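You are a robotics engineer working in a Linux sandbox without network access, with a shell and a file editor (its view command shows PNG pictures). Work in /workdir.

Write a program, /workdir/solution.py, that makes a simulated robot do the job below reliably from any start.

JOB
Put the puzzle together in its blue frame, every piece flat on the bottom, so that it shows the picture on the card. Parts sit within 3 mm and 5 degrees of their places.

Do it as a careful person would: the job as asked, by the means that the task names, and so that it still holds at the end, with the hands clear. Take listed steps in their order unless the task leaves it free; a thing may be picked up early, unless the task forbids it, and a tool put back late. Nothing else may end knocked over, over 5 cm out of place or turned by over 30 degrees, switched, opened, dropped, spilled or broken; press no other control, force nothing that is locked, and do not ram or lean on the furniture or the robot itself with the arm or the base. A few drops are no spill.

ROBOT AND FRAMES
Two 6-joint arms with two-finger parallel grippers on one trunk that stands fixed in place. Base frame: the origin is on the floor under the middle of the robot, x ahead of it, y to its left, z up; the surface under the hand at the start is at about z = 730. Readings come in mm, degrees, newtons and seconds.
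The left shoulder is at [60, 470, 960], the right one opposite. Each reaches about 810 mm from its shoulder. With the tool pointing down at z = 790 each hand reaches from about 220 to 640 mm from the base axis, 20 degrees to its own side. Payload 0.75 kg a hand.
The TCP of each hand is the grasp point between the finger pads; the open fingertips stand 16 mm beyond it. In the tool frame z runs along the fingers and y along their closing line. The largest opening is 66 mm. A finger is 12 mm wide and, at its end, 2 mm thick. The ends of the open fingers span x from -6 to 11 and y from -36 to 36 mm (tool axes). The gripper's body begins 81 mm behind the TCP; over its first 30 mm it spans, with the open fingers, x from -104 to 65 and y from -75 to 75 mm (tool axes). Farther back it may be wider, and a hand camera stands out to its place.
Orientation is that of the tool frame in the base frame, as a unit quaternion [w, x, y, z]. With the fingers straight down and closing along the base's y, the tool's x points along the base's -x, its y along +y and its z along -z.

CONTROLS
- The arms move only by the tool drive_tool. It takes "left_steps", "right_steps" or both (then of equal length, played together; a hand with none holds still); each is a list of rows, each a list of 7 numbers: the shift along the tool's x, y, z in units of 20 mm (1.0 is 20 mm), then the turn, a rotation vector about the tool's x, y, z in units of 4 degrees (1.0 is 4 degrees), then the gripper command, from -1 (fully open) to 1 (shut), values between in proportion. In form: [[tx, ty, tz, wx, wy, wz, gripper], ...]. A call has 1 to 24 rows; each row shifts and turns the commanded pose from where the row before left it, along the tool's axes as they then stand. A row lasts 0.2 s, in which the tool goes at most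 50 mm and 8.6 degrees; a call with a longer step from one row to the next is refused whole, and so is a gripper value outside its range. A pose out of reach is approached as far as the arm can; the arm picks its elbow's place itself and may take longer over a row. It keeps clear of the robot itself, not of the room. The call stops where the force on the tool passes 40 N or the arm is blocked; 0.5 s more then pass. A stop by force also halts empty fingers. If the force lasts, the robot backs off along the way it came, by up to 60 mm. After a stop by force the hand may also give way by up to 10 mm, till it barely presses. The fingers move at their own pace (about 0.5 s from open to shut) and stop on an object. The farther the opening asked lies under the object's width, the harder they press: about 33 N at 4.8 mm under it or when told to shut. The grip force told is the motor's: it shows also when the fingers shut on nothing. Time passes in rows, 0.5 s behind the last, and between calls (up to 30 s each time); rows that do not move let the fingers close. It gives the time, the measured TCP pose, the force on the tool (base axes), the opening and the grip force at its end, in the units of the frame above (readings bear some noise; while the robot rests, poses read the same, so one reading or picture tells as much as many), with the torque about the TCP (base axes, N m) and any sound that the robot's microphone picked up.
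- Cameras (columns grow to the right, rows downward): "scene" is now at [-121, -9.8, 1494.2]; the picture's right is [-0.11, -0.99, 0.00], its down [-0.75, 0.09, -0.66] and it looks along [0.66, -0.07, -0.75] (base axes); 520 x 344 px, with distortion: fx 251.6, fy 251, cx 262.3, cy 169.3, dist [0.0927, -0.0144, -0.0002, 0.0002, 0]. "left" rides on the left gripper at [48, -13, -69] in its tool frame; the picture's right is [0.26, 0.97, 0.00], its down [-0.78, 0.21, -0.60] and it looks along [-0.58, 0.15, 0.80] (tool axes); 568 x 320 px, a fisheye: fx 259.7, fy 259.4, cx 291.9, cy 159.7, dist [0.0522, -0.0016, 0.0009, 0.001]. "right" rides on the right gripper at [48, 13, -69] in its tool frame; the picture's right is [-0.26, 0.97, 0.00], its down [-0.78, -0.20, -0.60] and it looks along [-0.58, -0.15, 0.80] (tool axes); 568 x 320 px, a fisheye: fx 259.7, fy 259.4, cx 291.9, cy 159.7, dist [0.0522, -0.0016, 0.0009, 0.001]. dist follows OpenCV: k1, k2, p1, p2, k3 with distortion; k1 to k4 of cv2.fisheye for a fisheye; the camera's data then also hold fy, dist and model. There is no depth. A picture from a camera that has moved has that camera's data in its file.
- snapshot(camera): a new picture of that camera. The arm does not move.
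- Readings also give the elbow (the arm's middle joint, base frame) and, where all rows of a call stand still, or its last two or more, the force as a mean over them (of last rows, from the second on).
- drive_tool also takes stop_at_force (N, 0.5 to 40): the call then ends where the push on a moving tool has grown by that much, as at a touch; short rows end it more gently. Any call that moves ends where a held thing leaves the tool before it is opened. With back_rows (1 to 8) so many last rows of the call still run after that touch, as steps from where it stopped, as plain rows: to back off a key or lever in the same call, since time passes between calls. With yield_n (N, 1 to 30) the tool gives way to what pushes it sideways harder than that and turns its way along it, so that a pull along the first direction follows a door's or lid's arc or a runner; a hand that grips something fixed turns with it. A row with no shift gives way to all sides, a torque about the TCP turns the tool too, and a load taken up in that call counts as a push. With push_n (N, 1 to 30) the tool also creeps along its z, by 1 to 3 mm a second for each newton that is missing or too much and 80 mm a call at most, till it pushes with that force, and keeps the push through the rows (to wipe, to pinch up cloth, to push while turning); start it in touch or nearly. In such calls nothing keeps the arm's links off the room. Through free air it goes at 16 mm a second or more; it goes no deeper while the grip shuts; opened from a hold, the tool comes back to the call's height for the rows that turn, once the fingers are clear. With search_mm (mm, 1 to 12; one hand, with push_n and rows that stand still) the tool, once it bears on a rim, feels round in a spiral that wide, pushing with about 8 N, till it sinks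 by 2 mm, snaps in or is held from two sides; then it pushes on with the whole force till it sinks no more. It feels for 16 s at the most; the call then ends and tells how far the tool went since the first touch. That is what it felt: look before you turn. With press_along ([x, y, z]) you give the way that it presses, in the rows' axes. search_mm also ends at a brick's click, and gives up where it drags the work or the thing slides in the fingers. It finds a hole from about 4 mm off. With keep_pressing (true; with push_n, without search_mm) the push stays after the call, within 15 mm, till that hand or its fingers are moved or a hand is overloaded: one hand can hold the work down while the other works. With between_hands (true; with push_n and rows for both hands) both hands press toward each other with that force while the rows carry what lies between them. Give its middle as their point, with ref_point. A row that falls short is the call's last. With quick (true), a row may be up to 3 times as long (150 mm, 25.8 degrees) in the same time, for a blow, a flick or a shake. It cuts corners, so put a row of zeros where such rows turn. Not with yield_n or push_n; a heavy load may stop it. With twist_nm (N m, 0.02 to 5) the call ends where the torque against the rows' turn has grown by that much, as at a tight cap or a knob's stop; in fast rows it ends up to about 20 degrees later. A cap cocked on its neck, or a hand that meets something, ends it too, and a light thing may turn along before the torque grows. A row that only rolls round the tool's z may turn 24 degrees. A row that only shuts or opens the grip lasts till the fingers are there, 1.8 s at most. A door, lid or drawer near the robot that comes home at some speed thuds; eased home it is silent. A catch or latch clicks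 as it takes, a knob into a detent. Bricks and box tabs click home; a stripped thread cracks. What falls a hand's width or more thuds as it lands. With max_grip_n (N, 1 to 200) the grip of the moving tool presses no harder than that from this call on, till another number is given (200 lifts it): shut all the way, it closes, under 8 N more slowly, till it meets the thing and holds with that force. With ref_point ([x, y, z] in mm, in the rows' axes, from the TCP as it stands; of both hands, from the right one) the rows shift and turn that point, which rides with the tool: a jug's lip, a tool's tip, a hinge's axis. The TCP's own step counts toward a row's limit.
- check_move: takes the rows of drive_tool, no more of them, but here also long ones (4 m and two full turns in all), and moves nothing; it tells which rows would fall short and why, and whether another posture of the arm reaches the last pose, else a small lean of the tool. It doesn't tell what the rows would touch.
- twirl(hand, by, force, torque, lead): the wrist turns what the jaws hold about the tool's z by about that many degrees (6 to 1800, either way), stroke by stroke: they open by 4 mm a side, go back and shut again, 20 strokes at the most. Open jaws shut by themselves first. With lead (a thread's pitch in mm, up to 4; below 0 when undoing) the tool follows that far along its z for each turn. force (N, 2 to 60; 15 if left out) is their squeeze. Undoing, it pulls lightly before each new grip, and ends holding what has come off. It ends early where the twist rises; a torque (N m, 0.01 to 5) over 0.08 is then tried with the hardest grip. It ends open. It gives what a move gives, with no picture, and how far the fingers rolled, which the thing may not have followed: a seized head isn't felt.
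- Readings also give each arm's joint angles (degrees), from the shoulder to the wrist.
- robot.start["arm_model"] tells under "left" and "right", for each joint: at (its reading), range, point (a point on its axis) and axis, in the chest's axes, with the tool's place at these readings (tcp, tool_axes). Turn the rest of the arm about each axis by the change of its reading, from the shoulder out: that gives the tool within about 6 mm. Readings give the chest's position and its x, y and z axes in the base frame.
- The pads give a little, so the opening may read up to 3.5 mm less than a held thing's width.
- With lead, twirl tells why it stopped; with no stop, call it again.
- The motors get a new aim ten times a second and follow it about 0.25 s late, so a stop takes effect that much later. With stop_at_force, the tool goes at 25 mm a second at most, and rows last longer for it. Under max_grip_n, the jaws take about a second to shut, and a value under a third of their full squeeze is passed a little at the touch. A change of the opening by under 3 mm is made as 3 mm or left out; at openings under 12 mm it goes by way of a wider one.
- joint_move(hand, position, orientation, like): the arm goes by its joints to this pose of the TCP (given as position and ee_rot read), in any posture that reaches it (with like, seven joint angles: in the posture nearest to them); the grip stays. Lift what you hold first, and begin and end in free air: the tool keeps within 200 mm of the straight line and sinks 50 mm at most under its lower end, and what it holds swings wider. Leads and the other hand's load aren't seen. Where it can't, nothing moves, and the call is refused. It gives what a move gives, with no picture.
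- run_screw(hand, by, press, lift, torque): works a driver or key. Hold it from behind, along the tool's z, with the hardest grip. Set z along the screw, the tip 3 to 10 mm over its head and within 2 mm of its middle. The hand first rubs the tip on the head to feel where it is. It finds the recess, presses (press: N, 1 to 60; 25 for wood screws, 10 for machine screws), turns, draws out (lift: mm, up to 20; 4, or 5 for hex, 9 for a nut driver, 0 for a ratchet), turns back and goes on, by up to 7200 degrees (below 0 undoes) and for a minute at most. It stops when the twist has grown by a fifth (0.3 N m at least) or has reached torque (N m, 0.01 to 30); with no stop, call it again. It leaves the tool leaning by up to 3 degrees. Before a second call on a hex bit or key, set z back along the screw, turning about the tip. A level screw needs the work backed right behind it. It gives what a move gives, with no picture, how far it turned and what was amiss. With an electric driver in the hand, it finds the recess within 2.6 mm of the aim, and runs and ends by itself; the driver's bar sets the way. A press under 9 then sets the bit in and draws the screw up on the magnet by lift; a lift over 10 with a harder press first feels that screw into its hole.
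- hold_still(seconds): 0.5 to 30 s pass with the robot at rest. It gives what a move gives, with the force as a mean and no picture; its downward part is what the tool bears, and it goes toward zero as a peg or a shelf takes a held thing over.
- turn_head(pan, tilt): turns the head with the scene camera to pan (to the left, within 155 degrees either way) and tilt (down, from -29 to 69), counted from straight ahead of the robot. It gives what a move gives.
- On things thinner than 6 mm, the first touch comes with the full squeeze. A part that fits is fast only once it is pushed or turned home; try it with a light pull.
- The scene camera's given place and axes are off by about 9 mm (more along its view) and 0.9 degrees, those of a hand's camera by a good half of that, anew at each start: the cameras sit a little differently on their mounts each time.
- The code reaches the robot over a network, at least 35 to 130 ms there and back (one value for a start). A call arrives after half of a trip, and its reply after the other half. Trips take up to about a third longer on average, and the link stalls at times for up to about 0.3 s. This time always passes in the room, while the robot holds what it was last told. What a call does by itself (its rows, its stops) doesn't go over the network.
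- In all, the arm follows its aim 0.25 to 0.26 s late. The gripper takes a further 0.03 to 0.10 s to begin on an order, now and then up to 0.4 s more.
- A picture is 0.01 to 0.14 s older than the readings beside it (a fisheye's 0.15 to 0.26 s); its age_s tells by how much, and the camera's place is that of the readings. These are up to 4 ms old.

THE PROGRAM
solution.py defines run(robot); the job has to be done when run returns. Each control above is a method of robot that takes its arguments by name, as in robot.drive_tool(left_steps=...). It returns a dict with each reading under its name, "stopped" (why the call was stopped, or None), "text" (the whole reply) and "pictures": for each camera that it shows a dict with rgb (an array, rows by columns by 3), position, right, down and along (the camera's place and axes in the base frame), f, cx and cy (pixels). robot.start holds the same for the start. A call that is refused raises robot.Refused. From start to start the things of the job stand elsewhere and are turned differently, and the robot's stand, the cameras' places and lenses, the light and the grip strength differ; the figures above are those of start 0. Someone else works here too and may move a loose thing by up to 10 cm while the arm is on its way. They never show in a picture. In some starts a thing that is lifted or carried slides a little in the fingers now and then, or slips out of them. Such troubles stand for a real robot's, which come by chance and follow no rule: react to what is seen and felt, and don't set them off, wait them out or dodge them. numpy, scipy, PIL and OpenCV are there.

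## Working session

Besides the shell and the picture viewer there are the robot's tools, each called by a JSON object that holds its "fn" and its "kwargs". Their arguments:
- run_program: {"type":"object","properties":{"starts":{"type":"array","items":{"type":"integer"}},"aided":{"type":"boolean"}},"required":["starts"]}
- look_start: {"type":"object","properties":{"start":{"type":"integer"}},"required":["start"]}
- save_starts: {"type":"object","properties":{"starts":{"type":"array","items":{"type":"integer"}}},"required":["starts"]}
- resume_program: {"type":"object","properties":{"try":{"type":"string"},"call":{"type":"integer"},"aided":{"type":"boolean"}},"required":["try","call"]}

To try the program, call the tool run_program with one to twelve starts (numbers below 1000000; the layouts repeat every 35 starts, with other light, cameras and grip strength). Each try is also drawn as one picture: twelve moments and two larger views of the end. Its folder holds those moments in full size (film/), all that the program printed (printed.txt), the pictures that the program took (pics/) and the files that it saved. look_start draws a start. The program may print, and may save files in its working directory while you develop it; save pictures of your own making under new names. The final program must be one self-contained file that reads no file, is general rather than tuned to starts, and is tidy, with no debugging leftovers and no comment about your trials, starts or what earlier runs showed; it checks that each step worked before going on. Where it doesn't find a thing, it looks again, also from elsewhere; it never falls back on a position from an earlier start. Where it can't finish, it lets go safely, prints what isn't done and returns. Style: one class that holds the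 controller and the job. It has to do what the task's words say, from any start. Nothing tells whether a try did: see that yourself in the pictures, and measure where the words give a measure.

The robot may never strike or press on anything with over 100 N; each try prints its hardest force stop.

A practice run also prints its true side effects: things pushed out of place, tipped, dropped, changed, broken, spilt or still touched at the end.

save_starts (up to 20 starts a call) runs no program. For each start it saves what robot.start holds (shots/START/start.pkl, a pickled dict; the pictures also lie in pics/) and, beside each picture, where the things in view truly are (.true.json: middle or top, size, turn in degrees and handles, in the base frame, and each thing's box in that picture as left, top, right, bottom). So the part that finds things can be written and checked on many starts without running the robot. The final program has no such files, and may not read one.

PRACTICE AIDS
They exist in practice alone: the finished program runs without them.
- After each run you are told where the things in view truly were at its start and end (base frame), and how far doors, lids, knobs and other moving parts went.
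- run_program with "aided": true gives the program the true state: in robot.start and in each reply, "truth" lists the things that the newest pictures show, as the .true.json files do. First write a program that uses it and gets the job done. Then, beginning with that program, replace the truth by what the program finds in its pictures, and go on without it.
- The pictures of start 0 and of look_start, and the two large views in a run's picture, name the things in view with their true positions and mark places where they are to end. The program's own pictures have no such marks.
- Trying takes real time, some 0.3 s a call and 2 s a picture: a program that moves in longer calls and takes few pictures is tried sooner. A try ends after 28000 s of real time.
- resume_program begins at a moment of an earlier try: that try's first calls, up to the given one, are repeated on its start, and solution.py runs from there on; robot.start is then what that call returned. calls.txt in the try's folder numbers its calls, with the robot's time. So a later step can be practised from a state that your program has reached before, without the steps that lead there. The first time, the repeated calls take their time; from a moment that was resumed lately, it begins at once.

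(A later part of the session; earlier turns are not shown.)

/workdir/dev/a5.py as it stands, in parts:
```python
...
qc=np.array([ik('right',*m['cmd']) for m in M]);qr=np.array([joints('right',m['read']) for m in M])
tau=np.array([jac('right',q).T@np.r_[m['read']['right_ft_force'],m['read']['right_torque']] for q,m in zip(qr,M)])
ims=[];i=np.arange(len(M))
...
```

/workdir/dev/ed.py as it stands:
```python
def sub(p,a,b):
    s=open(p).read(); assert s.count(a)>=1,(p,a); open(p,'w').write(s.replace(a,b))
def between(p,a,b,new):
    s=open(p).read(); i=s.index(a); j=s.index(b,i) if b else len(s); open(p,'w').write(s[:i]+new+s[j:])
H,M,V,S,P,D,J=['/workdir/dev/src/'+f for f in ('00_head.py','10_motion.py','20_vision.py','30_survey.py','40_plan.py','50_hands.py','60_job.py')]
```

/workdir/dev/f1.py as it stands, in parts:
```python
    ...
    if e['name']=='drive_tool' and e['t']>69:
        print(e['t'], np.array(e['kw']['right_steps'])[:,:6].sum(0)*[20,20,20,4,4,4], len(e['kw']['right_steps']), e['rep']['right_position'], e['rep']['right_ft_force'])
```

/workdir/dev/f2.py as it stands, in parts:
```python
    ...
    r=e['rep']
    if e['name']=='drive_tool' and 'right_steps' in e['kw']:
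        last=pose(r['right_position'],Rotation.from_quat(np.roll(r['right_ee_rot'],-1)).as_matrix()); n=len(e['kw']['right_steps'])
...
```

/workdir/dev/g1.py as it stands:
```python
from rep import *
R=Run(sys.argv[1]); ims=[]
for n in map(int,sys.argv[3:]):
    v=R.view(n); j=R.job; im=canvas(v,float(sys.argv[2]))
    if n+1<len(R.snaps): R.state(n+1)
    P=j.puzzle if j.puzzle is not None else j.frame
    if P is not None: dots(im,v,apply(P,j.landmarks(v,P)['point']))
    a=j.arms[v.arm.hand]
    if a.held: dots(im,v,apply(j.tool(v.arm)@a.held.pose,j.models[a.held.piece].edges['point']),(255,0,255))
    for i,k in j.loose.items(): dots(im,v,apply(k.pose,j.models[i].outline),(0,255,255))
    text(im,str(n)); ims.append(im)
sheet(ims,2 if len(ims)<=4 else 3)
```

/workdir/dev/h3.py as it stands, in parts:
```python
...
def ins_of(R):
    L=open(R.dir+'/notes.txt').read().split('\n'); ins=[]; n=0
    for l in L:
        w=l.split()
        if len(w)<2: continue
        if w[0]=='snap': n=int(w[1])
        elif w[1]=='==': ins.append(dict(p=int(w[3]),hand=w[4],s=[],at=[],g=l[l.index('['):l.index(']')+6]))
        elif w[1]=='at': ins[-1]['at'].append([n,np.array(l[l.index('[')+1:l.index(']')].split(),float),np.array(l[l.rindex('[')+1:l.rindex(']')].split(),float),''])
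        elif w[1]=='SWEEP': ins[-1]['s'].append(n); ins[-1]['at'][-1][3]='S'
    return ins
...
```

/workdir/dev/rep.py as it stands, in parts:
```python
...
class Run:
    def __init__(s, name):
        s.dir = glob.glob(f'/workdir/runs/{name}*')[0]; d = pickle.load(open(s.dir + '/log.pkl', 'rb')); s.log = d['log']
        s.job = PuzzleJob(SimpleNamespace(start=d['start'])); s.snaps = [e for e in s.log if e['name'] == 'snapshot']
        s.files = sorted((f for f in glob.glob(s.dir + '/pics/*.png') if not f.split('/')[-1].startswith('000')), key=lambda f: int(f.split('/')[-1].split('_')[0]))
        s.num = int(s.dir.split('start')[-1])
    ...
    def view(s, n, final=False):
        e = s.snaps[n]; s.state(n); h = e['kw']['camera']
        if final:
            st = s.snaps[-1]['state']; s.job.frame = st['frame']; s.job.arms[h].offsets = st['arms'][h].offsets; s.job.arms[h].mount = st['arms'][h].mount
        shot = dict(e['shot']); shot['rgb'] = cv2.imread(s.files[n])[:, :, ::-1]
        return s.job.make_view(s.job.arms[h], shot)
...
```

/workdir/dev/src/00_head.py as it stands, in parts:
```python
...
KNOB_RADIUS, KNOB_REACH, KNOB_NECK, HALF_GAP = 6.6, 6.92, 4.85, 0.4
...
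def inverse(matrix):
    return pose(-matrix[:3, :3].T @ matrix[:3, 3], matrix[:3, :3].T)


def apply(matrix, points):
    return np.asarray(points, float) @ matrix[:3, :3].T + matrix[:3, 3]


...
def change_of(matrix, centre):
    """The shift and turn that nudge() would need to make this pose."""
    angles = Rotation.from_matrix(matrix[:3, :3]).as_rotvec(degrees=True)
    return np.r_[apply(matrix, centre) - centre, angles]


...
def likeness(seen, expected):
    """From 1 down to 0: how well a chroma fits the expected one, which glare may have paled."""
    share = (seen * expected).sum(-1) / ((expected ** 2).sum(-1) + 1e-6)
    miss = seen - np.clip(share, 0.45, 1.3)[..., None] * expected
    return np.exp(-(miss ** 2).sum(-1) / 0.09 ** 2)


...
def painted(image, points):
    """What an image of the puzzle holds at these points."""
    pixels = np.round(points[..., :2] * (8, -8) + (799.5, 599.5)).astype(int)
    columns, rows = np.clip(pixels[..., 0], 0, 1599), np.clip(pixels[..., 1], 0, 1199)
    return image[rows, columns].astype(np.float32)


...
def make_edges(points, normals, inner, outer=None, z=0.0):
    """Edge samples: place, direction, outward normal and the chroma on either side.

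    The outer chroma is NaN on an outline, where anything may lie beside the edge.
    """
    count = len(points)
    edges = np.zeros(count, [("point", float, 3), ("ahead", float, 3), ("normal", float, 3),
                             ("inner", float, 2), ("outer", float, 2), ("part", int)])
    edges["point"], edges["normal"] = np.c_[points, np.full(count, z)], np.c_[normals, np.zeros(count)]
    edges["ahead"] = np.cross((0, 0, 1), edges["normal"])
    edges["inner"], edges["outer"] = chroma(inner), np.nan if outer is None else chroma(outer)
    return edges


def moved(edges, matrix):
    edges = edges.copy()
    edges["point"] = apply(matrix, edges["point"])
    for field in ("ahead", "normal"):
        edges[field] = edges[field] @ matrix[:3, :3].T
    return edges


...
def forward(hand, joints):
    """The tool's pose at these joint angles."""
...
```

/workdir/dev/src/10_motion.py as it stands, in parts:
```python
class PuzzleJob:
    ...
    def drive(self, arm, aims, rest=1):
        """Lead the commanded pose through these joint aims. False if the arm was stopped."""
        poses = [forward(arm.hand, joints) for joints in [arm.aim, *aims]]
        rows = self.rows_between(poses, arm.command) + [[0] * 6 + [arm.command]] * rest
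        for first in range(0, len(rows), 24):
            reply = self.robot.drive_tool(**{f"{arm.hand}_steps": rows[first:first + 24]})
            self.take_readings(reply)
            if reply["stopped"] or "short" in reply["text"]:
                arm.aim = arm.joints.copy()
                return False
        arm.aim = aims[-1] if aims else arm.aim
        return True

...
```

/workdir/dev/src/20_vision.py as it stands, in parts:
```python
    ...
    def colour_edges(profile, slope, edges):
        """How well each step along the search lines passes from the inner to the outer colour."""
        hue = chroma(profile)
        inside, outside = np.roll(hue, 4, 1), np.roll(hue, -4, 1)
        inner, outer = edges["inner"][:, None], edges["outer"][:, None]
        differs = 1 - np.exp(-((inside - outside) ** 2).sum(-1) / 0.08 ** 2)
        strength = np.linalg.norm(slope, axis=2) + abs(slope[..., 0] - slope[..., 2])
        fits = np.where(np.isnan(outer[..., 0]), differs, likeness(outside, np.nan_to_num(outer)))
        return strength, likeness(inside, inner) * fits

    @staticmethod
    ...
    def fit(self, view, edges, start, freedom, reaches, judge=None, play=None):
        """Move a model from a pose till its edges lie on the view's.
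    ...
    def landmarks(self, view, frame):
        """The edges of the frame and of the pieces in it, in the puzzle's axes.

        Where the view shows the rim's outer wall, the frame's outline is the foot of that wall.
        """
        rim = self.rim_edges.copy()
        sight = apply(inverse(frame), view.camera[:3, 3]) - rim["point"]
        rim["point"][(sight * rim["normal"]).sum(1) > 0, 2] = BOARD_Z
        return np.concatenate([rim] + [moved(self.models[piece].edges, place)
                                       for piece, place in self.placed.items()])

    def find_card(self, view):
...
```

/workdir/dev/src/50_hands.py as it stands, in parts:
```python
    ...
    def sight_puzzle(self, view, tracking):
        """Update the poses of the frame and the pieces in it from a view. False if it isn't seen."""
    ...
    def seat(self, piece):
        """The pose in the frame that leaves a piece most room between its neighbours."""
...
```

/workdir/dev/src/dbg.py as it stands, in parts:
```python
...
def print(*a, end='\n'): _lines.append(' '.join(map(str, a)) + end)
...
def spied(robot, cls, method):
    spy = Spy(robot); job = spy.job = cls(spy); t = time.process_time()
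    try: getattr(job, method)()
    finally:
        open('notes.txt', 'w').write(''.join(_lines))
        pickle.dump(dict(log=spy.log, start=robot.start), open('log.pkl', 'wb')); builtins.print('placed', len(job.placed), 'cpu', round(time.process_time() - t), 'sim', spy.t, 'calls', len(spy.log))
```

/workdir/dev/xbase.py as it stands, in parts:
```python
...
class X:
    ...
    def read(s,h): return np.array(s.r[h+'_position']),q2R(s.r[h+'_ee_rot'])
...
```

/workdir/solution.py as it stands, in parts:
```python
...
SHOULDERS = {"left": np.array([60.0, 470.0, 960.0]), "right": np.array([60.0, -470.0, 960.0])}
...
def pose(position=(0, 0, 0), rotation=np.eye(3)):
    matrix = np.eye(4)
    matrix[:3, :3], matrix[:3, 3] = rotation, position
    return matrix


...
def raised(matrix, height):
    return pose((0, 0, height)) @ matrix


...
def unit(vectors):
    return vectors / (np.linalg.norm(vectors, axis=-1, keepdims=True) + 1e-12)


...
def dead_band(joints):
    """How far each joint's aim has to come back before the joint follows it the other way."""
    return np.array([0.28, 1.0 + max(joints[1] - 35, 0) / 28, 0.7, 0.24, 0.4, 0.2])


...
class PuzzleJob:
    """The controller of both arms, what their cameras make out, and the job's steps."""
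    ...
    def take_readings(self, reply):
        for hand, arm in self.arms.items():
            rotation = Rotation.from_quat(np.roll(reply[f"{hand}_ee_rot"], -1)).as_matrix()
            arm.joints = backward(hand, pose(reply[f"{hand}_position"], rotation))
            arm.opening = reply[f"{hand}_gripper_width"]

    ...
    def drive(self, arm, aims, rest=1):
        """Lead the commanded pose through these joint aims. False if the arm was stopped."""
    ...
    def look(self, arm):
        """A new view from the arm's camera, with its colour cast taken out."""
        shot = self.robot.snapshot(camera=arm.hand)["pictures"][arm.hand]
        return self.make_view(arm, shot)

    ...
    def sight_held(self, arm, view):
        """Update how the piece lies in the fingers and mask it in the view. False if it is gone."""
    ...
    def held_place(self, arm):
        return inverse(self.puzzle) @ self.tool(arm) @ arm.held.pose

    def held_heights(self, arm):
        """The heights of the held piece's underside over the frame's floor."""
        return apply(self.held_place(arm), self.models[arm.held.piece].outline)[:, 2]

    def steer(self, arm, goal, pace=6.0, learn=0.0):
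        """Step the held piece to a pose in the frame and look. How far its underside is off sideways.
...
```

View /workdir/dev/out/m.png

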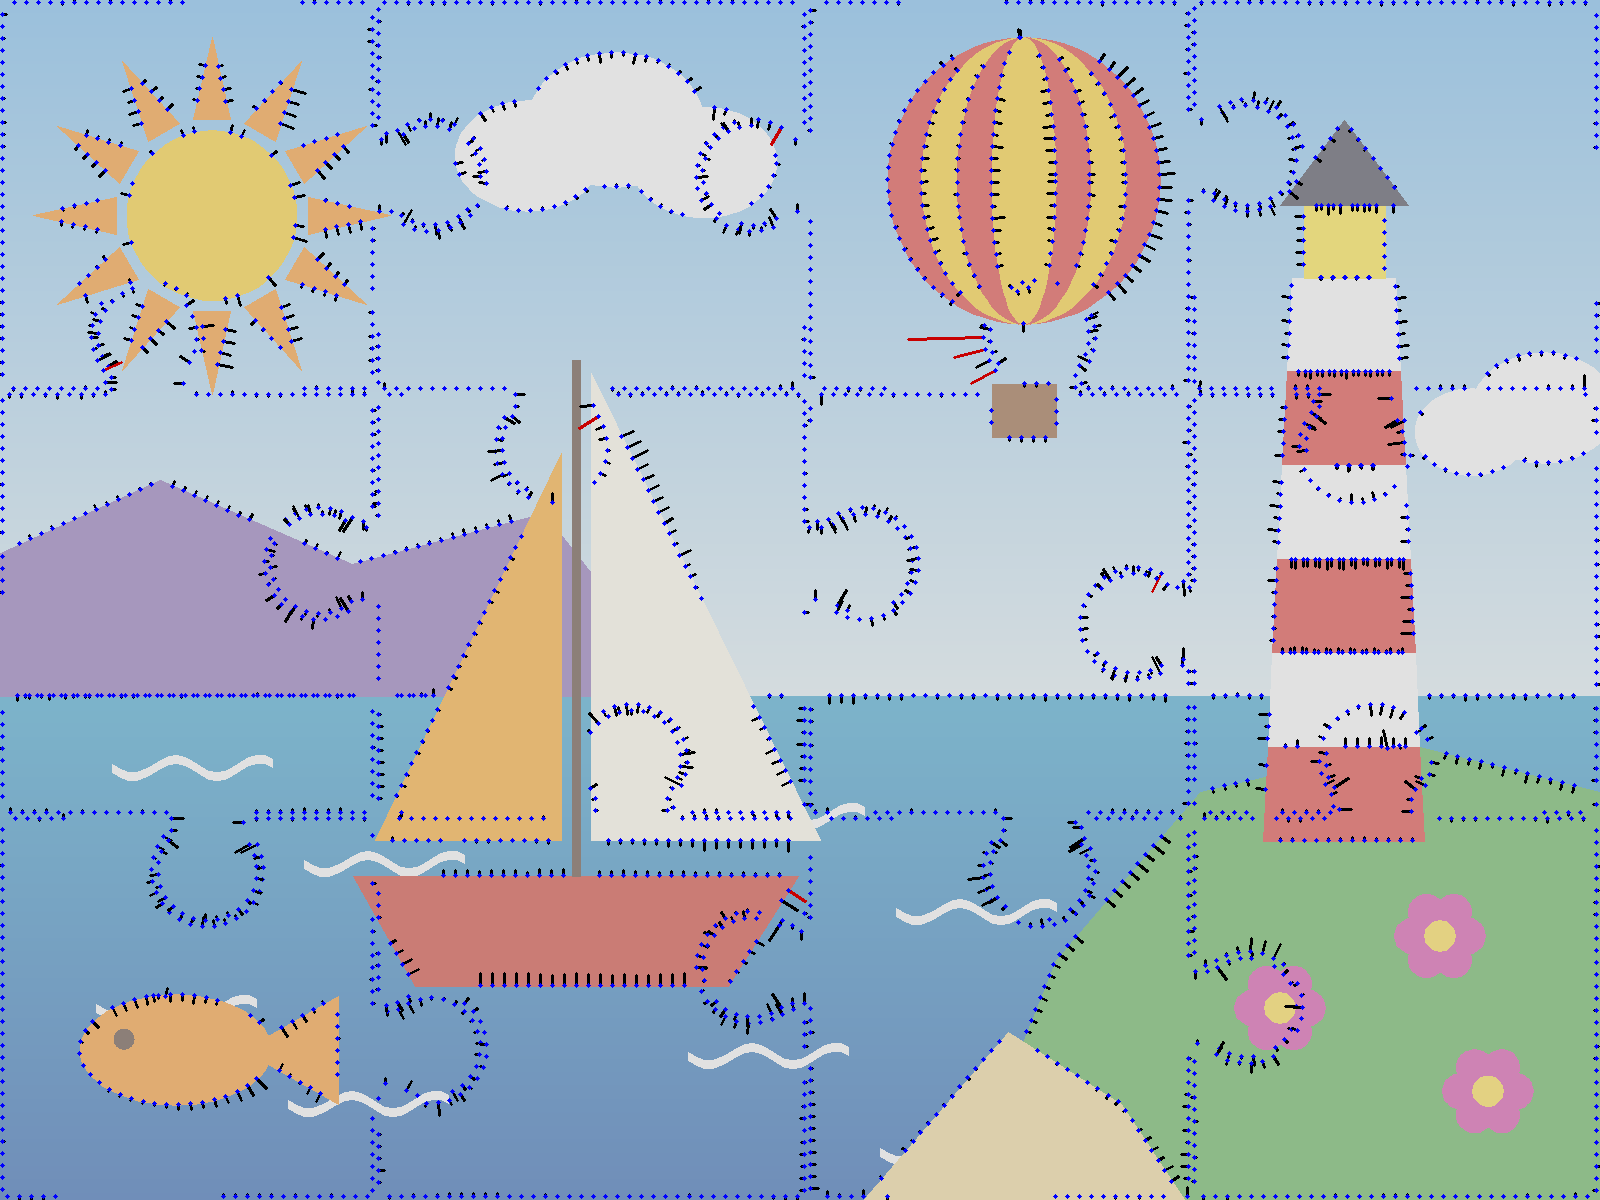

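```bash
cd /workdir/dev; cp -r src src_019; cat > /tmp/e.py <<'E'
from ed import *
sub(H,'''    The outer chroma is NaN on an outline, where anything may lie beside the edge.
    """''','''    The outer chroma is NaN on an outline, where anything may lie beside the edge. A seam is an
    outline next to another piece, which shows as a dark line.
    """''')
sub(H,'''("inner", float, 2), ("outer", float, 2), ("part", int)])''','''("inner", float, 2), ("outer", float, 2), ("part", int), ("seam", bool)])''')
sub(V,'''        return strength, likeness(inside, inner) * fits
''','''        seams, light = edges["seam"], profile[edges["seam"]].mean(2)
        strength[seams] = 5 * gaussian_filter1d(light, 2.0, axis=1, order=2)
        fits[seams] = light < 0.94 * np.minimum(np.roll(light, 5, 1), np.roll(light, -5, 1))
        return strength, likeness(inside, inner) * fits
''')
sub(V,'''        return np.concatenate([rim] + [moved(self.models[piece].edges, place)
                                       for piece, place in self.placed.items()])
''','''        return np.concatenate([rim] + [moved(self.seated_edges(piece), place)
                                       for piece, place in self.placed.items()])

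    def seated_edges(self, piece):
        """A piece's edges as they show between the other pieces in the frame."""
        edges = self.models[piece].edges.copy()
        for other in set(self.placed) - {piece}:
            beyond = painted(self.models[other].mask, edges["point"] + 1.5 * edges["normal"])
            edges["seam"] |= np.isnan(edges["outer"][:, 0]) & (beyond > 0)
        edges["point"][edges["seam"]] += HALF_GAP * edges["normal"][edges["seam"]]
        return edges
''')
E
python /tmp/e.py; cat > s3.py <<'E'
from rep import *
import re
rows=[]
for name in sys.argv[1:]:
    R=Run(name); j=R.job; j.note=lambda *a:None; cnt={}
    for l in open(R.dir+'/notes.txt'):
        w=l.split()
        if len(w)<3: continue
        if w[0]=='snap': n=int(w[1])
        elif w[1] in('SEAT','CHECKED'):
            p=int(w[3] if w[2]=='unseen' else w[2]); key=(w[1],p); cnt[key]=cnt.get(key,0)+1
            if cnt[key]>2: continue
            v=R.view(n)
            if w[1]=='CHECKED': j.puzzle=j.frame
            j.placed.pop(p,None) if w[1]=='SEAT' else None
            ok=j.sight_puzzle(v,False); m=j.models[p]; j.placed.pop(p,None)
            T=j.puzzle@j.seat(p); sc=v.focal[0]/np.linalg.norm(apply(T,m.centre)-v.camera[:3,3])
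            f=j.fit(v,j.seated_edges(p),T,(2,2,3,3,3,2),[max(2,round(x*sc)) for x in(3,2,1,.5)])
            pl=inverse(j.puzzle)@f.pose; top=apply(pl,m.outline)[:,2]
            rows.append((name,n,w[1],p,f.support,top.max(),top.min(),f.doubt[2],change_of(pl,m.centre),sc))
for kind in('SEAT','CHECKED'):
    a=np.array([r[4:8] for r in rows if r[2]==kind]); print(kind,len(a)); print(np.percentile(a,[0,5,50,95,100],axis=0))
for r in rows:
    if r[4]<0.55 or r[5]>1.5 or r[6]<-1.5: print(r[0][9:],*r[1:4],np.round(r[4:8],2),r[8].round(1),round(r[9],1))
E
python s3.py 019_start0 019_start2 019_start3 019_start7 019_start9 019_start14
```

```text
Traceback (most recent call last):
  File "/tmp/e.py", line 1, in <module>
    from ed import *
ModuleNotFoundError: No module named 'ed'
Traceback (most recent call last):
  File "/workdir/dev/s3.py", line 18, in <module>
    f=j.fit(v,j.seated_edges(p),T,(2,2,3,3,3,2),[max(2,round(x*sc)) for x in(3,2,1,.5)])
              ^^^^^^^^^^^^^^
AttributeError: 'PuzzleJob' object has no attribute 'seated_edges'
```

```bash
cd /workdir/dev; python < /tmp/e.py; python s3.py 019_start0 019_start2 019_start3 019_start7 019_start9 019_start14
```

```text
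SEAT 91
[[ 0.73 -0.85 -1.16  0.2 ]
 [ 0.78 -0.28 -0.92  0.22]
 [ 0.96  0.33 -0.2   0.3 ]
 [ 0.99  1.27  0.54  0.41]
 [ 1.    6.45  1.58  0.65]]
CHECKED 53
[[ 0.62 -0.57 -1.71  0.38]
 [ 0.69 -0.41 -1.33  0.4 ]
 [ 0.94  0.18 -0.34  0.68]
 [ 0.99  0.73  0.08  1.54]
 [ 1.    0.98  0.23  2.38]]
0 244 SEAT 3 [0.94 1.83 1.   0.33] [-1.7  1.4  1.4 -0.1 -0.8 -0.3] 2.1
2 191 SEAT 0 [0.92 5.07 0.29 0.32] [-0.2 -0.7  2.7  5.   0.8  1.2] 2.2
3 122 SEAT 5 [0.79 6.45 1.58 0.31] [-0.3  0.4  4.   2.9  2.4  0.6] 2.0
3 286 CHECKED 9 [ 0.94 -0.43 -1.71  0.58] [-1.   0.6 -0.9  1.2  0.   0.4] 1.5
9 69 SEAT 5 [0.74 2.68 0.59 0.3 ] [ 0.4 -0.2  1.6  1.   1.3 -0.1] 2.0
```

```bash
cd /workdir/dev; cat > k1.py <<'E'
from rep import *
def jac(hand,q):
    T=forward(hand,q); return np.array([change_of(forward(hand,q+1e-3*a)@inverse(T),T[:3,3])*1e3 for a in np.eye(6)]).T  # mm/deg, deg/deg
for name in sys.argv[1:]:
    R=Run(name); X=[];Y=[];Q=[]; last=None
    for e in R.log:
        if e['name']=='drive_tool': last=e
        if e['name']=='snapshot' and last and not last['rep']['stopped']:
            h=e['kw']['camera']
            if h!='right' or 'right_steps' not in last['kw']: continue
            a=e['state']['arms'][h]; Jm=jac(h,a.joints); r=last['rep']
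            tau=(Jm[:3].T@r['right_ft_force'])/1000*57.296+Jm[3:].T@r['right_torque']
            X.append(a.aim-a.joints); Y.append(tau); Q.append(a.joints)
    X,Y,Q=map(np.array,(X,Y,Q)); print(name,len(X))
    for k in range(6):
        A=np.c_[X[:,k],np.ones(len(X))]; w=np.linalg.lstsq(A,Y[:,k],rcond=None)[0]
        print(' joint',k,'K Nm/rad',round(-w[0]*57.3,1),'bias',round(w[1],2),'res',np.std(Y[:,k]-A@w).round(3),'sd',Y[:,k].std().round(3),'lag pct',np.percentile(X[:,k],[2,25,50,75,98]))
print(Q[100], jac('right',Q[100])[:3])
E
python k1.py 019_start2 019_start3
```

```text
019_start2 520
 joint 0 K Nm/rad 21.6 bias 0.05 res 0.27 sd 0.284 lag pct [-0.32 -0.02  0.14  0.32  0.59]
 joint 1 K Nm/rad 131.9 bias -0.36 res 1.7 sd 2.673 lag pct [-1.23 -0.6   0.48  1.04  2.01]
 joint 2 K Nm/rad 151.0 bias -0.4 res 1.13 sd 1.619 lag pct [-0.91 -0.48 -0.1   0.25  0.71]
 joint 3 K Nm/rad 0.4 bias 0.02 res 0.136 sd 0.137 lag pct [-2.64 -1.27 -0.54 -0.14  0.37]
 joint 4 K Nm/rad 47.9 bias 0.1 res 1.048 sd 1.13 lag pct [-1.11 -0.53 -0.25  0.13  0.83]
 joint 5 K Nm/rad 1.6 bias -0.0 res 0.082 sd 0.085 lag pct [-0.75  0.15  0.6   1.3   2.81]
019_start3 343
 joint 0 K Nm/rad 13.6 bias -0.04 res 0.326 sd 0.329 lag pct [-0.57 -0.34 -0.21 -0.1   0.24]
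 joint 1 K Nm/rad 61.7 bias 0.03 res 1.147 sd 1.432 lag pct [-1.58 -0.66  0.29  0.63  1.16]
 joint 2 K Nm/rad 69.2 bias 0.33 res 1.644 sd 1.837 lag pct [-1.32 -0.4  -0.    0.39  1.45]
 joint 3 K Nm/rad 1.4 bias -0.03 res 0.134 sd 0.135 lag pct [-2.13 -1.35 -0.89 -0.59  0.14]
 joint 4 K Nm/rad 5.6 bias 0.27 res 1.262 sd 1.262 lag pct [-0.94 -0.33 -0.09  0.14  0.68]
 joint 5 K Nm/rad 0.3 bias 0.01 res 0.046 sd 0.046 lag pct [-0.43  0.02  0.35  0.73  1.46]
[-29.32  33.07 101.98  11.35  41.59 107.39] [[ 3.36 -2.91 -6.24  1.39 -2.75  0.  ]
 [ 6.91  1.63  3.5   1.82  2.13 -0.  ]
 [ 0.   -7.67 -3.94  0.32 -0.17  0.  ]]
```

```bash
cd /workdir/dev; cat > mkres.py <<'E'
# usage: mkres.py RUN snap driver.py  -> solution.py that restores the job's state at that snapshot
import sys,pickle,base64,glob,subprocess,re
run,n,drv=sys.argv[1],int(sys.argv[2]),sys.argv[3]
d=f'/workdir/runs/{run}'; L=pickle.load(open(d+'/log.pkl','rb')); snaps=[e for e in L['log'] if e['name']=='snapshot']
st=snaps[n]['state']; call=[i for i,e in enumerate(L['log']) if e is snaps[n]][0]
src=''.join(open(f).read() for f in sorted(glob.glob('src/[0-8]*.py')))+open('src/dbg.py').read()
shots={h:{k:v for k,v in s.items() if k!='rgb'} for h,s in L['start']['pictures'].items()}
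src+=f"\nimport base64\nSTATE,SHOTS=pickle.loads(base64.b64decode({base64.b64encode(pickle.dumps((st,shots)))!r}))\n"+open(drv).read()
src+='''
def run(robot):
    if not robot.start.get('pictures') or 'left' not in robot.start['pictures']: robot.start['pictures']=SHOTS
    def go(self):
        for k,v in STATE.items(): setattr(self,k,v)
        self.take_readings(robot.start); experiment(self)
    PuzzleJob.go=go; spied(robot,PuzzleJob,'go')
'''
open('../solution.py','w').write(src); compile(src,'s','exec')
print('call',call,'t',L['log'][call-1]['t']); print(open(d+'/calls.txt').read().split('\n')[call-2:call+2])
E
cat > x1.py <<'E'
def slopes_of(self,arm,point):
    tool=self.tool(arm); p=apply(inverse(tool),point)
    return np.array([(apply(forward(arm.hand,arm.joints+arm.offsets+0.01*a),p)-point)*100 for a in np.eye(6)]).T
def where(self,arm,tag):
    p=arm.held.piece; m=self.models[p]; c=change_of(inverse(self.seat(p))@self.held_place(arm),m.centre-(0,0,16))
    out=unit((self.tool(arm)[:3,3]-SHOULDERS[arm.hand])@self.frame[:3,:2]); ac=out[::-1]*(-1,1); h=self.held_heights(arm)-16
    print(f"X {self.robot.t} {tag} ac {c[:2]@ac:.1f} out {c[:2]@out:.1f} h {h.min():.1f} {h.max():.1f} tilt {c[3]:.1f} {c[4]:.1f} yaw {c[5]:.1f} lag",(arm.aim-arm.joints-arm.lead+dead_band(arm.joints)/2).round(2))
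    return h
def see(self,arm):
    v=self.look(arm); assert self.sight_held(arm,v) and self.sight_puzzle(v,True)
def bearing(self,arm,press):
    S=slopes_of(self,arm,apply(self.tool(arm)@arm.held.pose,self.models[arm.held.piece].centre))
    band=dead_band(arm.joints); push=np.r_[0,-S[2,1:3],0,0,0]; push*=press/(push@push)
    return arm.joints+arm.lead-band/2*(1,0,1,1,1,1)+push,S,band
def wiggle(self,arm,radii,press,per=8):
    mid,S,band=bearing(self,arm,press); c=self.models[arm.held.piece].centre-(0,0,16)
    miss=(apply(self.puzzle@self.seat(arm.held.piece),c)-apply(self.tool(arm)@arm.held.pose,c))[:2]
    ang=2*np.pi*np.arange(len(radii))/per
    pts=np.r_[[(0,0)],miss+np.c_[np.cos(ang),np.sin(ang)]*np.array(radii)[:,None],[miss]]
    q=np.zeros((len(pts),6)); q[:,[0,4]]=np.linalg.solve(S[:2,[0,4]],pts.T).T
    return self.drive(arm,list(mid+q[1:]+np.sign(np.diff(q,axis=0))*band/2),rest=0)
def experiment(self):
    arm=self.arms['right']; p=arm.held.piece; see(self,arm); where(self,arm,'start')
    out=unit((self.tool(arm)[:3,3]-SHOULDERS[arm.hand])@self.frame[:3,:2]); ac=out[::-1]*(-1,1)
    def over(a,o,h): return pose((*(a*ac+o*out),16+h))@self.seat(p)
    def lift():
        self.steer(arm,raised(self.held_place(arm),5.0),pace=1.5); self.steer(arm,over(0,0,9),pace=3,learn=0.3)
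    # how far waist and wrist slide the piece while it bears down
    for _ in range(2): self.steer(arm,over(0,-5,3),learn=.5)
    self.steer(arm,over(0,-5,0),pace=1); where(self,arm,'touch')
    mid,S,band=bearing(self,arm,3.0); self.drive(arm,[mid]); see(self,arm); where(self,arm,'press')
    for j in (0,4):
        for a in (1.5,-1.5,3,-3,0):
            q=mid.copy(); q[j]+=a/np.linalg.norm(S[:2,j])+np.sign(a or 1)*band[j]/2
            self.drive(arm,[q]); where(self,arm,f'j{j} {a}')
        see(self,arm); where(self,arm,'seen')
    for trial in range(6):
        lift()
        for _ in range(2): self.steer(arm,over(0,0,2.5),learn=.5)
        where(self,arm,f'== trial {trial}')
        self.steer(arm,over(0,0,-1),pace=1); h=where(self,arm,'touch')
        for r in ((0.5,1.5),(1.5,2.5),(2.5,3.5),(1,3),(2,4)):
            if h.max()<-1.8: break
            wiggle(self,arm,np.linspace(*r,16),3.0); see(self,arm); h=where(self,arm,f'wiggle {r}')
        print('X placed',' '.join(f"P{k}{change_of(T,self.models[k].centre)[[0,1,5]].round(1)}" for k,T in self.placed.items()))
E
python mkres.py 019_start2 104 x1.py
```

```text
call 257 t 303.5
['256 302.0 s snapshot', '257 303.5 s drive_tool', '258 303.6 s snapshot', '259 304.9 s drive_tool']
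```

{"fn": "resume_program", "kwargs": {"try": "019_start2", "call": 257}}

```text
start 2: the program ran to its end; ended at 417 s after 105 calls; force stops 0; side effects: puzzle c2 is still touched; picture: runs/020_start2/film.png
truly, at the start (base frame, mm): puzzle piece middle [273.0, 158.0, 747.0], turned -80.0 degrees; puzzle piece middle [270.0, 46.0, 747.0], turned -176.0 degrees; puzzle piece middle [387.0, -369.0, 747.0], turned 7.0 degrees; puzzle piece middle [518.0, -4.0, 747.0], turned 56.0 degrees; puzzle piece middle [485.0, -453.0, 747.0], turned -96.0 degrees; puzzle piece middle [367.0, -481.0, 747.0], turned 56.0 degrees; puzzle piece middle [364.0, 103.0, 747.0], turned 61.0 degrees; puzzle piece middle [337.0, -580.0, 738.0], turned 89.0 degrees; puzzle piece middle [346.0, 282.0, 738.0], turned -119.0 degrees; puzzle piece middle [567.0, 147.0, 744.0], turned 46.0 degrees; puzzle piece middle [541.0, -312.0, 747.0], turned 173.0 degrees; puzzle piece middle [289.0, -338.0, 747.0], turned 0.0 degrees; puzzle frame middle [380.0, -175.0, 745.0], turned -90.0 degrees; cream project board middle [380.0, -175.0, 737.0], turned -90.0 degrees
truly, at the end (base frame, mm): puzzle piece middle [273.0, 158.0, 747.0], turned -80.0 degrees; puzzle piece middle [361.0, -100.0, 752.0], turned -90.0 degrees; puzzle piece middle [412.0, -106.0, 752.0], turned -90.0 degrees; puzzle piece middle [518.0, -4.0, 747.0], turned 56.0 degrees; puzzle piece middle [362.0, -151.0, 752.0], turned -88.0 degrees; puzzle piece middle [406.0, -150.0, 752.0], turned -89.0 degrees; puzzle piece middle [364.0, 103.0, 747.0], turned 61.0 degrees; puzzle piece middle [364.0, -203.0, 764.0], turned -89.0 degrees; puzzle piece middle [415.0, -201.0, 752.0], turned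 -87.0 degrees; puzzle piece middle [567.0, 147.0, 744.0], turned 46.0 degrees; puzzle piece middle [541.0, -312.0, 747.0], turned 173.0 degrees; puzzle piece middle [411.0, -250.0, 752.0], turned -88.0 degrees; puzzle frame middle [380.0, -176.0, 745.0], turned -90.0 degrees; cream project board middle [380.0, -175.0, 737.0], turned -90.0 degrees; harbour picture card middle [713.0, -248.0, 841.0], turned -87.0 degrees
placed 6 cpu 5 sim 417.2 calls 105
```

```bash
cd /workdir/dev; grep '^X\|STOP' /workdir/runs/020_start2/notes.txt | sed 's/  */ /g' | cut -c1-140
```

```text
X 0 start ac -0.9 out 0.5 h 9.9 10.2 tilt 0.2 -0.1 yaw 0.0 lag [ 0.01 0.57 0.31 0.21 -0.19 -0.03]
X 307.9 touch ac -0.0 out -4.5 h 0.5 0.7 tilt -0.1 0.1 yaw 0.1 lag [ 0.23 0.55 0.42 -0.43 -0.15 0.4 ]
X 309.2 press ac 0.0 out -4.3 h -0.2 -0.0 tilt -0.0 0.1 yaw 0.1 lag [0.01 0.73 0.18 0. 0.09 0.12]
X 310.4 j0 1.5 ac 0.5 out -4.2 h -0.2 -0.0 tilt 0.1 0.1 yaw 0.1 lag [ 0.25 0.75 0.12 0.18 0.19 -0.14]
X 311.4 j0 -1.5 ac 0.3 out -4.8 h -0.2 0.0 tilt -0.1 -0.1 yaw 0.0 lag [-0.42 0.68 0.3 0.1 -0.24 -0.02]
X 312.4 j0 3 ac 1.4 out -3.9 h -0.4 -0.2 tilt 0.1 0.1 yaw 0.2 lag [ 0.33 0.68 0.2 0.19 0.17 -0.15]
X 313.4 j0 -3 ac 1.2 out -4.1 h -0.4 -0.2 tilt 0.1 0.0 yaw 0.2 lag [-0.8 0.66 0.24 0.32 0.07 -0.26]
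X 314.4 j0 0 ac 1.1 out -4.3 h -0.3 -0.3 tilt -0.0 0.0 yaw 0.2 lag [-0.05 0.66 0.26 0.16 -0.02 -0.08]
X 314.4 seen ac 1.1 out -4.2 h -0.2 -0.1 tilt 0.1 0.1 yaw 0.2 lag [-0.05 0.66 0.26 0.16 -0.02 -0.08]
X 315.6 j4 1.5 ac 1.1 out -4.2 h -0.2 -0.1 tilt 0.0 0.1 yaw 0.3 lag [-0.18 0.66 0.26 0.13 0.59 0.06]
X 316.6 j4 -1.5 ac 1.0 out -3.9 h -0.3 -0.0 tilt 0.2 0.1 yaw 0.3 lag [-0.22 0.66 0.23 0.3 -0.54 -0.11]
X 317.6 j4 3 ac 0.5 out -5.7 h 0.1 0.6 tilt -0.3 -0.4 yaw 0.0 lag [-0.18 0.66 0.43 0.17 0.25 -0.15]
X 318.6 j4 -3 ac 0.1 out -1.1 h -0.9 0.1 tilt 0.4 0.8 yaw 0.2 lag [ 0.14 0.56 0.31 -0.2 -0.23 0.36]
X 319.6 j4 0 ac -0.0 out -1.4 h -1.0 -0.0 tilt 0.5 0.6 yaw 0.0 lag [ 0.01 0.55 0.3 0.25 0.9 -0.22]
X 319.6 seen ac 0.2 out -1.3 h -1.0 -0.1 tilt 0.4 0.7 yaw -0.1 lag [ 0.01 0.55 0.3 0.25 0.9 -0.22]
X 325.4 == trial 0 ac -0.3 out -0.7 h 2.9 2.9 tilt 0.0 0.0 yaw 0.2 lag [-0.11 0.61 -0.48 -0.03 0.27 0.12]
X 327.2 touch ac -0.1 out 1.2 h -0.4 -0.2 tilt 0.2 0.1 yaw 0.0 lag [ 0.19 0.54 -0.26 -0.18 -0.12 0.27]
X 331.4 wiggle (0.5, 1.5) ac -0.2 out 1.3 h -1.4 -0.1 tilt 0.9 -0.2 yaw 0.2 lag [ 0.08 0.66 0.42 0.22 0.07 -0.15]
X 335.8 wiggle (1.5, 2.5) ac -0.7 out 0.0 h -4.9 -3.0 tilt 1.1 -1.1 yaw -0.0 lag [ 0.05 0.31 0.24 0.2 -0.05 -0.08]
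X placed P8[ 0.7 -0.1 -1.1] P9[ 0.6 -0.9 -0.6] P10[ 0.5 -0.7 0.2] P11[ 0.4 -0.1 -0. ] P4[-0.1 -0.1 -0.4] P5[ 0. -0.6 -0.1]
X 341.8 == trial 1 ac 0.2 out 0.5 h 2.2 2.6 tilt 0.3 -0.0 yaw -0.1 lag [ 0.07 0.51 -0.02 0.06 0.23 -0.23]
X 343.7 touch ac 1.2 out 1.3 h 0.2 0.6 tilt 0.3 0.3 yaw -0.1 lag [-0.25 0.59 0.17 0.08 -0.24 -0.3 ]
X 347.9 wiggle (0.5, 1.5) ac -0.3 out -0.5 h -1.9 -1.5 tilt -0.2 -0.3 yaw 0.3 lag [ 0.05 0.45 0.32 -0.05 -0.06 0.2 ]
X 352.1 wiggle (1.5, 2.5) ac -0.9 out 0.2 h -4.9 -3.5 tilt -0.9 -0.6 yaw -0.1 lag [ 0.16 0.42 0.27 -0.13 -0.07 0.3 ]
X placed P8[ 0.8 -3.2 -0.7] P9[ 0.6 -4.2 0.6] P10[ 0.9 -3.1 1. ] P11[ 0.7 -2.7 -0.3] P4[ 0.3 -2.8 -0.8] P5[ 0.3 -3.7 -0.3]
X 358.2 == trial 2 ac 0.0 out -0.7 h 1.8 1.8 tilt -0.0 -0.0 yaw 0.1 lag [-0.11 0.52 -0.09 0.01 -0.18 0.03]
X 359.8 touch ac 0.3 out 1.1 h -0.3 -0.1 tilt 0.1 0.1 yaw 0.1 lag [-0.02 0.5 -0.1 -0.19 -0.33 0.27]
X 364.1 wiggle (0.5, 1.5) ac 0.6 out 0.3 h -1.9 -1.5 tilt 0.2 0.2 yaw 0.0 lag [ 0.06 0.56 0.38 -0.12 0.26 -0.1 ]
X 368.3 wiggle (1.5, 2.5) ac -0.4 out -0.1 h -3.6 -3.0 tilt -0.3 -0.4 yaw 0.1 lag [ 0.2 0.58 0.12 -0.4 -0.02 0.31]
X placed P8[ 0.6 -7.4 0.3] P9[ 0.7 -7.1 0.4] P10[ 0.7 -6.2 1. ] P11[ 0.4 -5.5 0.2] P4[ 0.7 -7.2 -0.1] P5[ 1. -6.8 0.6]
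X 374.3 == trial 3 ac -0.3 out 1.6 h 3.2 3.7 tilt 0.2 0.3 yaw 0.1 lag [-0.07 0.57 -0.35 -0.25 0.33 0.19]
X 376.3 touch ac 1.9 out 0.1 h -0.2 -0.0 tilt 0.1 0.0 yaw 0.4 lag [-0.13 0.66 0.36 -0.05 -0.27 0.2 ]
X 380.6 wiggle (0.5, 1.5) ac 1.2 out -0.3 h -0.3 -0.1 tilt 0.1 -0.1 yaw -0.0 lag [-0.03 0.78 0.17 0.27 0.07 -0.48]
X 384.8 wiggle (1.5, 2.5) ac 0.5 out -0.3 h -0.8 0.2 tilt -0.7 -0.2 yaw -0.5 lag [ 0.09 0.8 0.17 0.26 0.1 -0.22]
X 389.0 wiggle (2.5, 3.5) ac -0.6 out -0.1 h -3.3 -0.7 tilt -1.9 -0.5 yaw -0.2 lag [-0.12 0.48 0.19 0.15 -0.02 0.02]
X 393.2 wiggle (1, 3) ac -0.7 out -0.3 h -6.2 -2.9 tilt -2.4 -0.8 yaw 0.2 lag [ 0.1 0.49 0. -0.08 0.23 0.14]
X placed P8[ 1.2 -11.4 -0.3] P9[ 1. -11.2 0.6] P10[ 0.9 -10.1 1.2] P11[ 0.9 -9. 0.1] P4[ 1. -11.4 -0.1] P5[ 1.4 -11. 0.9]
X 399.2 == trial 4 ac 0.7 out -0.4 h 2.9 2.9 tilt -0.0 0.0 yaw -0.0 lag [-0.14 0.55 -0.39 0.04 0.17 -0.03]
X 401.0 touch ac -0.5 out -0.1 h -0.2 -0.1 tilt -0.1 0.1 yaw -0.1 lag [-0.08 0.68 -0.04 -0.32 -0.25 0.11]
X 405.2 wiggle (0.5, 1.5) ac -0.4 out -0.4 h -2.4 -2.2 tilt -0.1 -0.1 yaw 0.2 lag [ 0.06 0.58 0.03 0.32 0.35 -0.09]
X placed P8[ 1.2 -13.6 -0.3] P9[ 1.1 -13.7 0.3] P10[ 0.9 -12.8 1.5] P11[ 0.6 -11.2 0.5] P4[ 1.2 -13.5 -0.3] P5[ 1.4 -13.6 0.4]
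X 411.0 == trial 5 ac 0.2 out 0.5 h 2.6 2.9 tilt 0.3 0.0 yaw 0.1 lag [-0.2 0.52 -0.35 0.29 -0.14 -0.12]
X 412.8 touch ac 0.0 out -0.1 h -0.9 -0.8 tilt -0.0 -0.1 yaw -0.2 lag [-0.17 0.58 -0.1 0.25 -0.21 -0.24]
X 417.2 wiggle (0.5, 1.5) ac -0.3 out -0.1 h -4.0 -3.1 tilt -0.7 -0.4 yaw -0.7 lag [ 0.05 0.42 0.17 -0.15 -0. 0.23]
X placed P8[ 0.8 -15.9 -0. ] P9[ 0.6 -15.6 0.5] P10[ 0.5 -14. 2. ] P11[ 0.2 -12.1 1.2] P4[ 0.7 -15.8 -0.1] P5[ 1.1 -15.3 1. ]
```

```bash
cd /workdir/dev; ls /workdir/runs/020_start2/pics | head -3; cat > /tmp/e.py <<'E'
from ed import *
sub('rep.py',"s.job = PuzzleJob(SimpleNamespace(start=d['start']))","d['start'] = d['start'] if (d['start'].get('pictures') or {}).get('left') else pickle.load(open(glob.glob(f\"/workdir/runs/019_start{s.dir.split('start')[-1]}\")[0] + '/log.pkl', 'rb'))['start']\n        s.job = PuzzleJob(SimpleNamespace(start=d['start']))")
sub('rep.py',"s.log = d['log']\n        d['start']","s.log = d['log']\n        d['start']")
E
python < /tmp/e.py; grep ' frame ' /workdir/runs/020_start2/notes.txt | sed 's/  */ /g' | awk 'NR%2==0' | head -24; rm -f out/m.png; python g1.py 020_start2 1.7 0 18 26 40
```

```text
292_right.json
292_right.png
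294_right.json
305.2 frame [ 0.18 0.13 -0.03 -0.04 0.01 0.04] 0.97 910
307.9 frame [-0.37 0.27 0.05 0.05 0.1 -0.08] 0.97 887
314.4 frame [ 0.03 -0.07 -0.16 -0.02 -0.01 -0.05] 0.97 872
321.4 frame [ 0.21 -0.38 -0.24 0.03 0.06 -0.14] 0.96 892
324.2 frame [ 0.12 0.18 -0.22 0.02 -0.1 -0. ] 0.96 873
327.2 frame [ 0.08 -0.15 -0.02 -0.02 -0. 0.03] 0.95 850
335.8 frame [ 0.21 -1.12 -0.38 0.13 0.18 0.1 ] 0.91 778
339.4 frame [-0.23 0.66 0.17 0. 0.01 -0.12] 0.95 877
341.8 frame [ 0.06 -0.2 0.18 -0.08 -0.03 0.06] 0.94 834
347.9 frame [-0.18 -0.45 -0.12 0.09 0. 0.02] 0.93 811
353.9 frame [ 0.23 -0.32 -0.3 0.14 0.03 -0.23] 0.93 795
356.9 frame [-0.11 0.39 -0.1 -0.13 -0.06 0.04] 0.93 834
359.8 frame [-0.25 0.43 0.16 -0.07 -0.01 -0.04] 0.96 834
368.3 frame [ 0.32 -1.19 -0.24 0.05 0.34 0.04] 0.94 792
371.9 frame [-0.09 0.44 0.2 -0.04 0. -0.05] 0.96 888
374.3 frame [-0.06 -0.12 0.06 -0.11 0.07 0.02] 0.96 846
380.6 frame [ 0.16 0.22 -0.15 0.04 -0.02 0.06] 0.92 814
389.0 frame [-0.36 -1.23 -0.24 0.26 0.07 0.05] 0.93 793
395.0 frame [-0.35 0.69 0.04 -0.02 -0.17 0.09] 0.94 799
398.0 frame [-0.03 0.32 0.21 -0.15 -0.07 -0.11] 0.93 823
401.0 frame [-0.61 0. 0.21 -0.05 0.04 0.04] 0.95 822
407.0 frame [-0.28 -0.05 -0.19 -0.1 -0.1 -0.21] 0.97 849
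409.8 frame [-0.17 0.29 -0.05 -0. 0.03 -0.01] 0.96 855
412.8 frame [ 0.34 -0.34 -0.04 -0.04 -0.03 0.1 ] 0.95 825
```

View /workdir/dev/out/m.png

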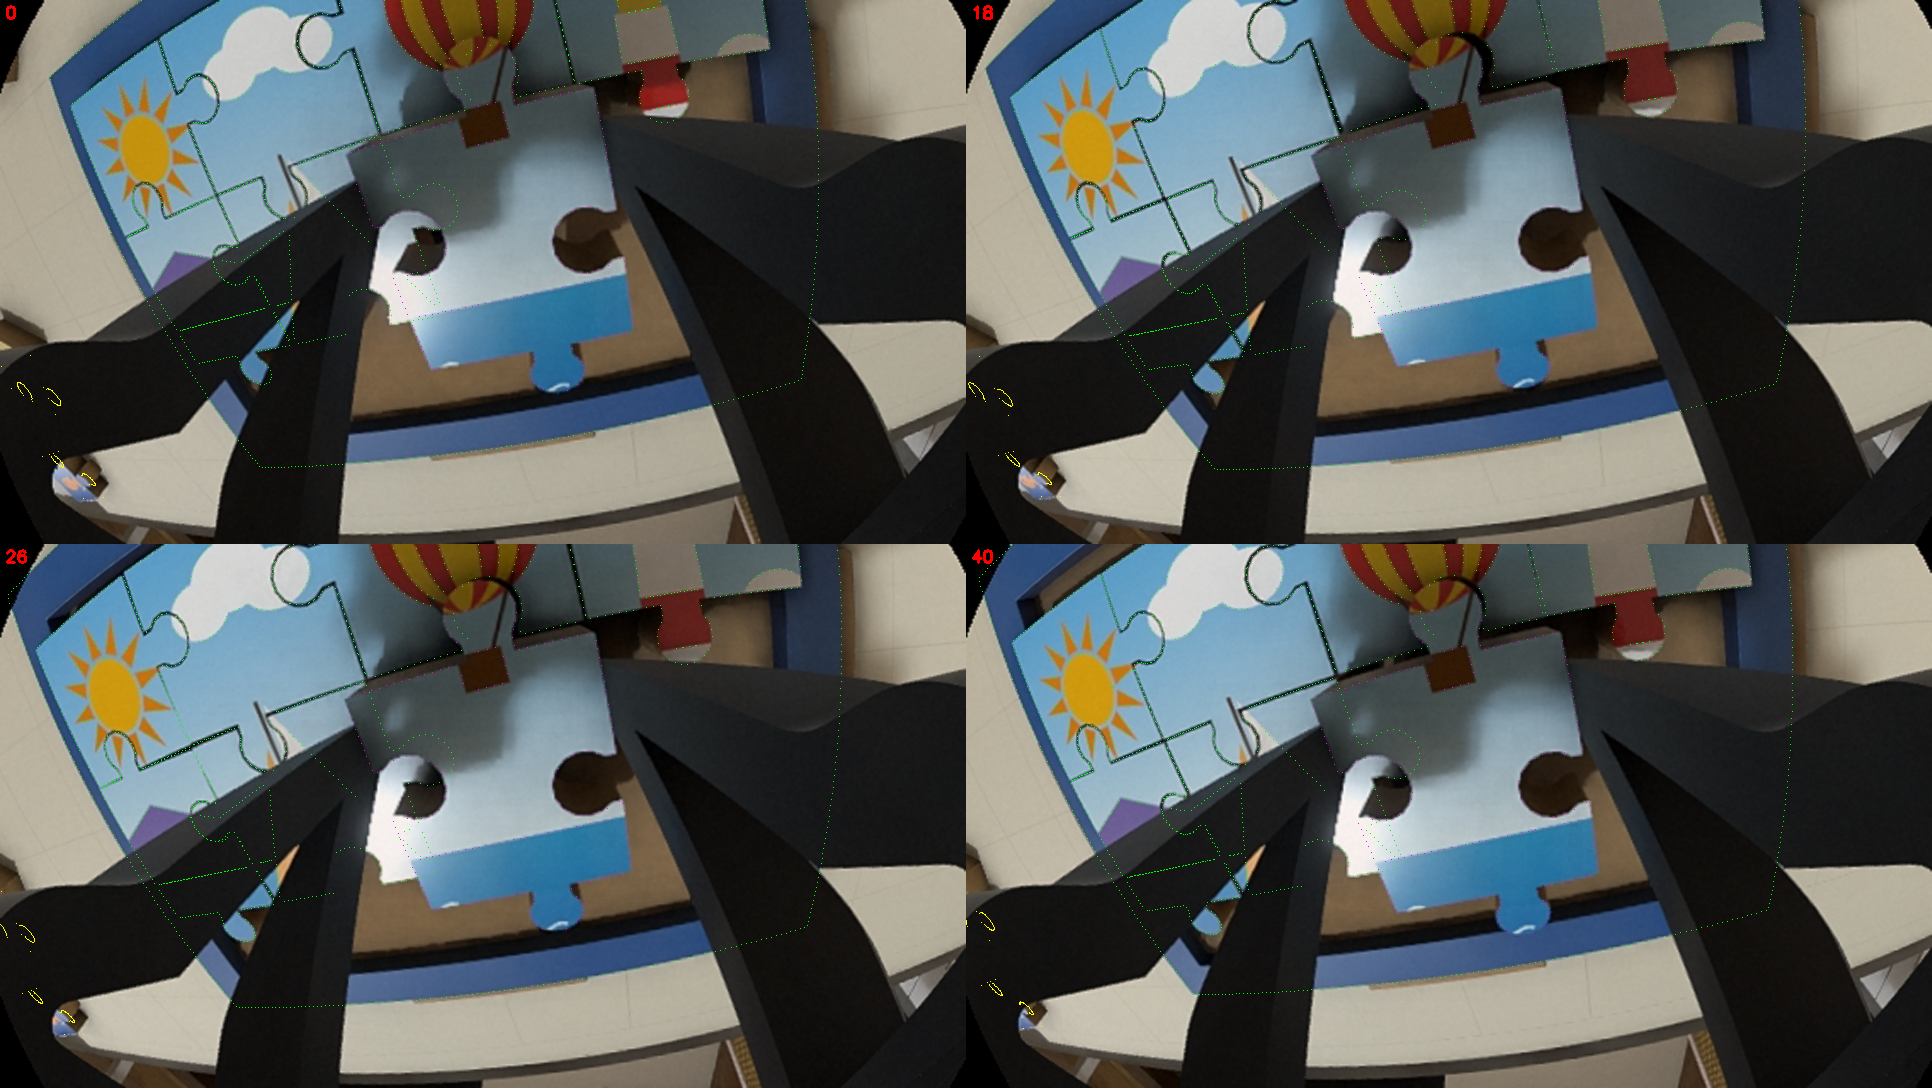

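```bash
cd /workdir/dev; for r in 0 2 3 7 9 14; do echo "== $r"; awk '/snap/{n=$2} / == /{m=$0} /STOP|GONE|VANISHED|ELSEWHERE|RELOCATED|GIVE UP|NOT THERE|RECOVER/{split(m,a," "); if (a[1]<720) print n, "P" a[4] a[5], $0}' /workdir/runs/019_start$r/notes.txt | sed 's/  */ /g' | cut -c1-130 | head -14; done; grep -h "left the tool" /workdir/runs/01[5-8]*/notes.txt | wc -l
```

```text
== 0
261 P3right 700.6 GIVE UP 3
272 P3right 718.7 GIVE UP 3
== 2
221 P2left 625.0 ELSEWHERE [-30.8 3.13 -2.97 -1.43 1.15 -3.97]
222 P2left 628.1 NOT THERE
222 P2left 628.1 RECOVER 2 [350.28 76.82 755.48]
== 3
19 P8right 78.0 VANISHED
19 P8right 79.7 RECOVER 8 [ 462.82 -405.78 756.87]
291 P3right 741.8 RECOVER 9 [ 487.04 -196.8 759.13]
294 P3right 745.7 RECOVER 5 [ 436.17 -197.54 759.13]
299 P3right 754.8 RECOVER 6 [ 436.71 -248.04 759.13]
== 7
199 P7right STOP stopped in row 4 (right hand): the held thing left the tool; the commanded pose is now the measured one time_s: 5
200 P7right 524.7 GONE 45.4
200 P7right 524.7 GIVE UP 7
== 9
267 P3right 734.9 RECOVER 9 [ 478.01 -205.07 759.76]
270 P3right 738.7 RECOVER 5 [ 427.31 -204.6 759.76]
277 P3right 750.7 RECOVER 6 [ 427.07 -255.37 759.76]
== 14
74 P4left 246.4 VANISHED
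74 P4left 248.2 RECOVER 4 [280.98 69.26 757.59]
2
```

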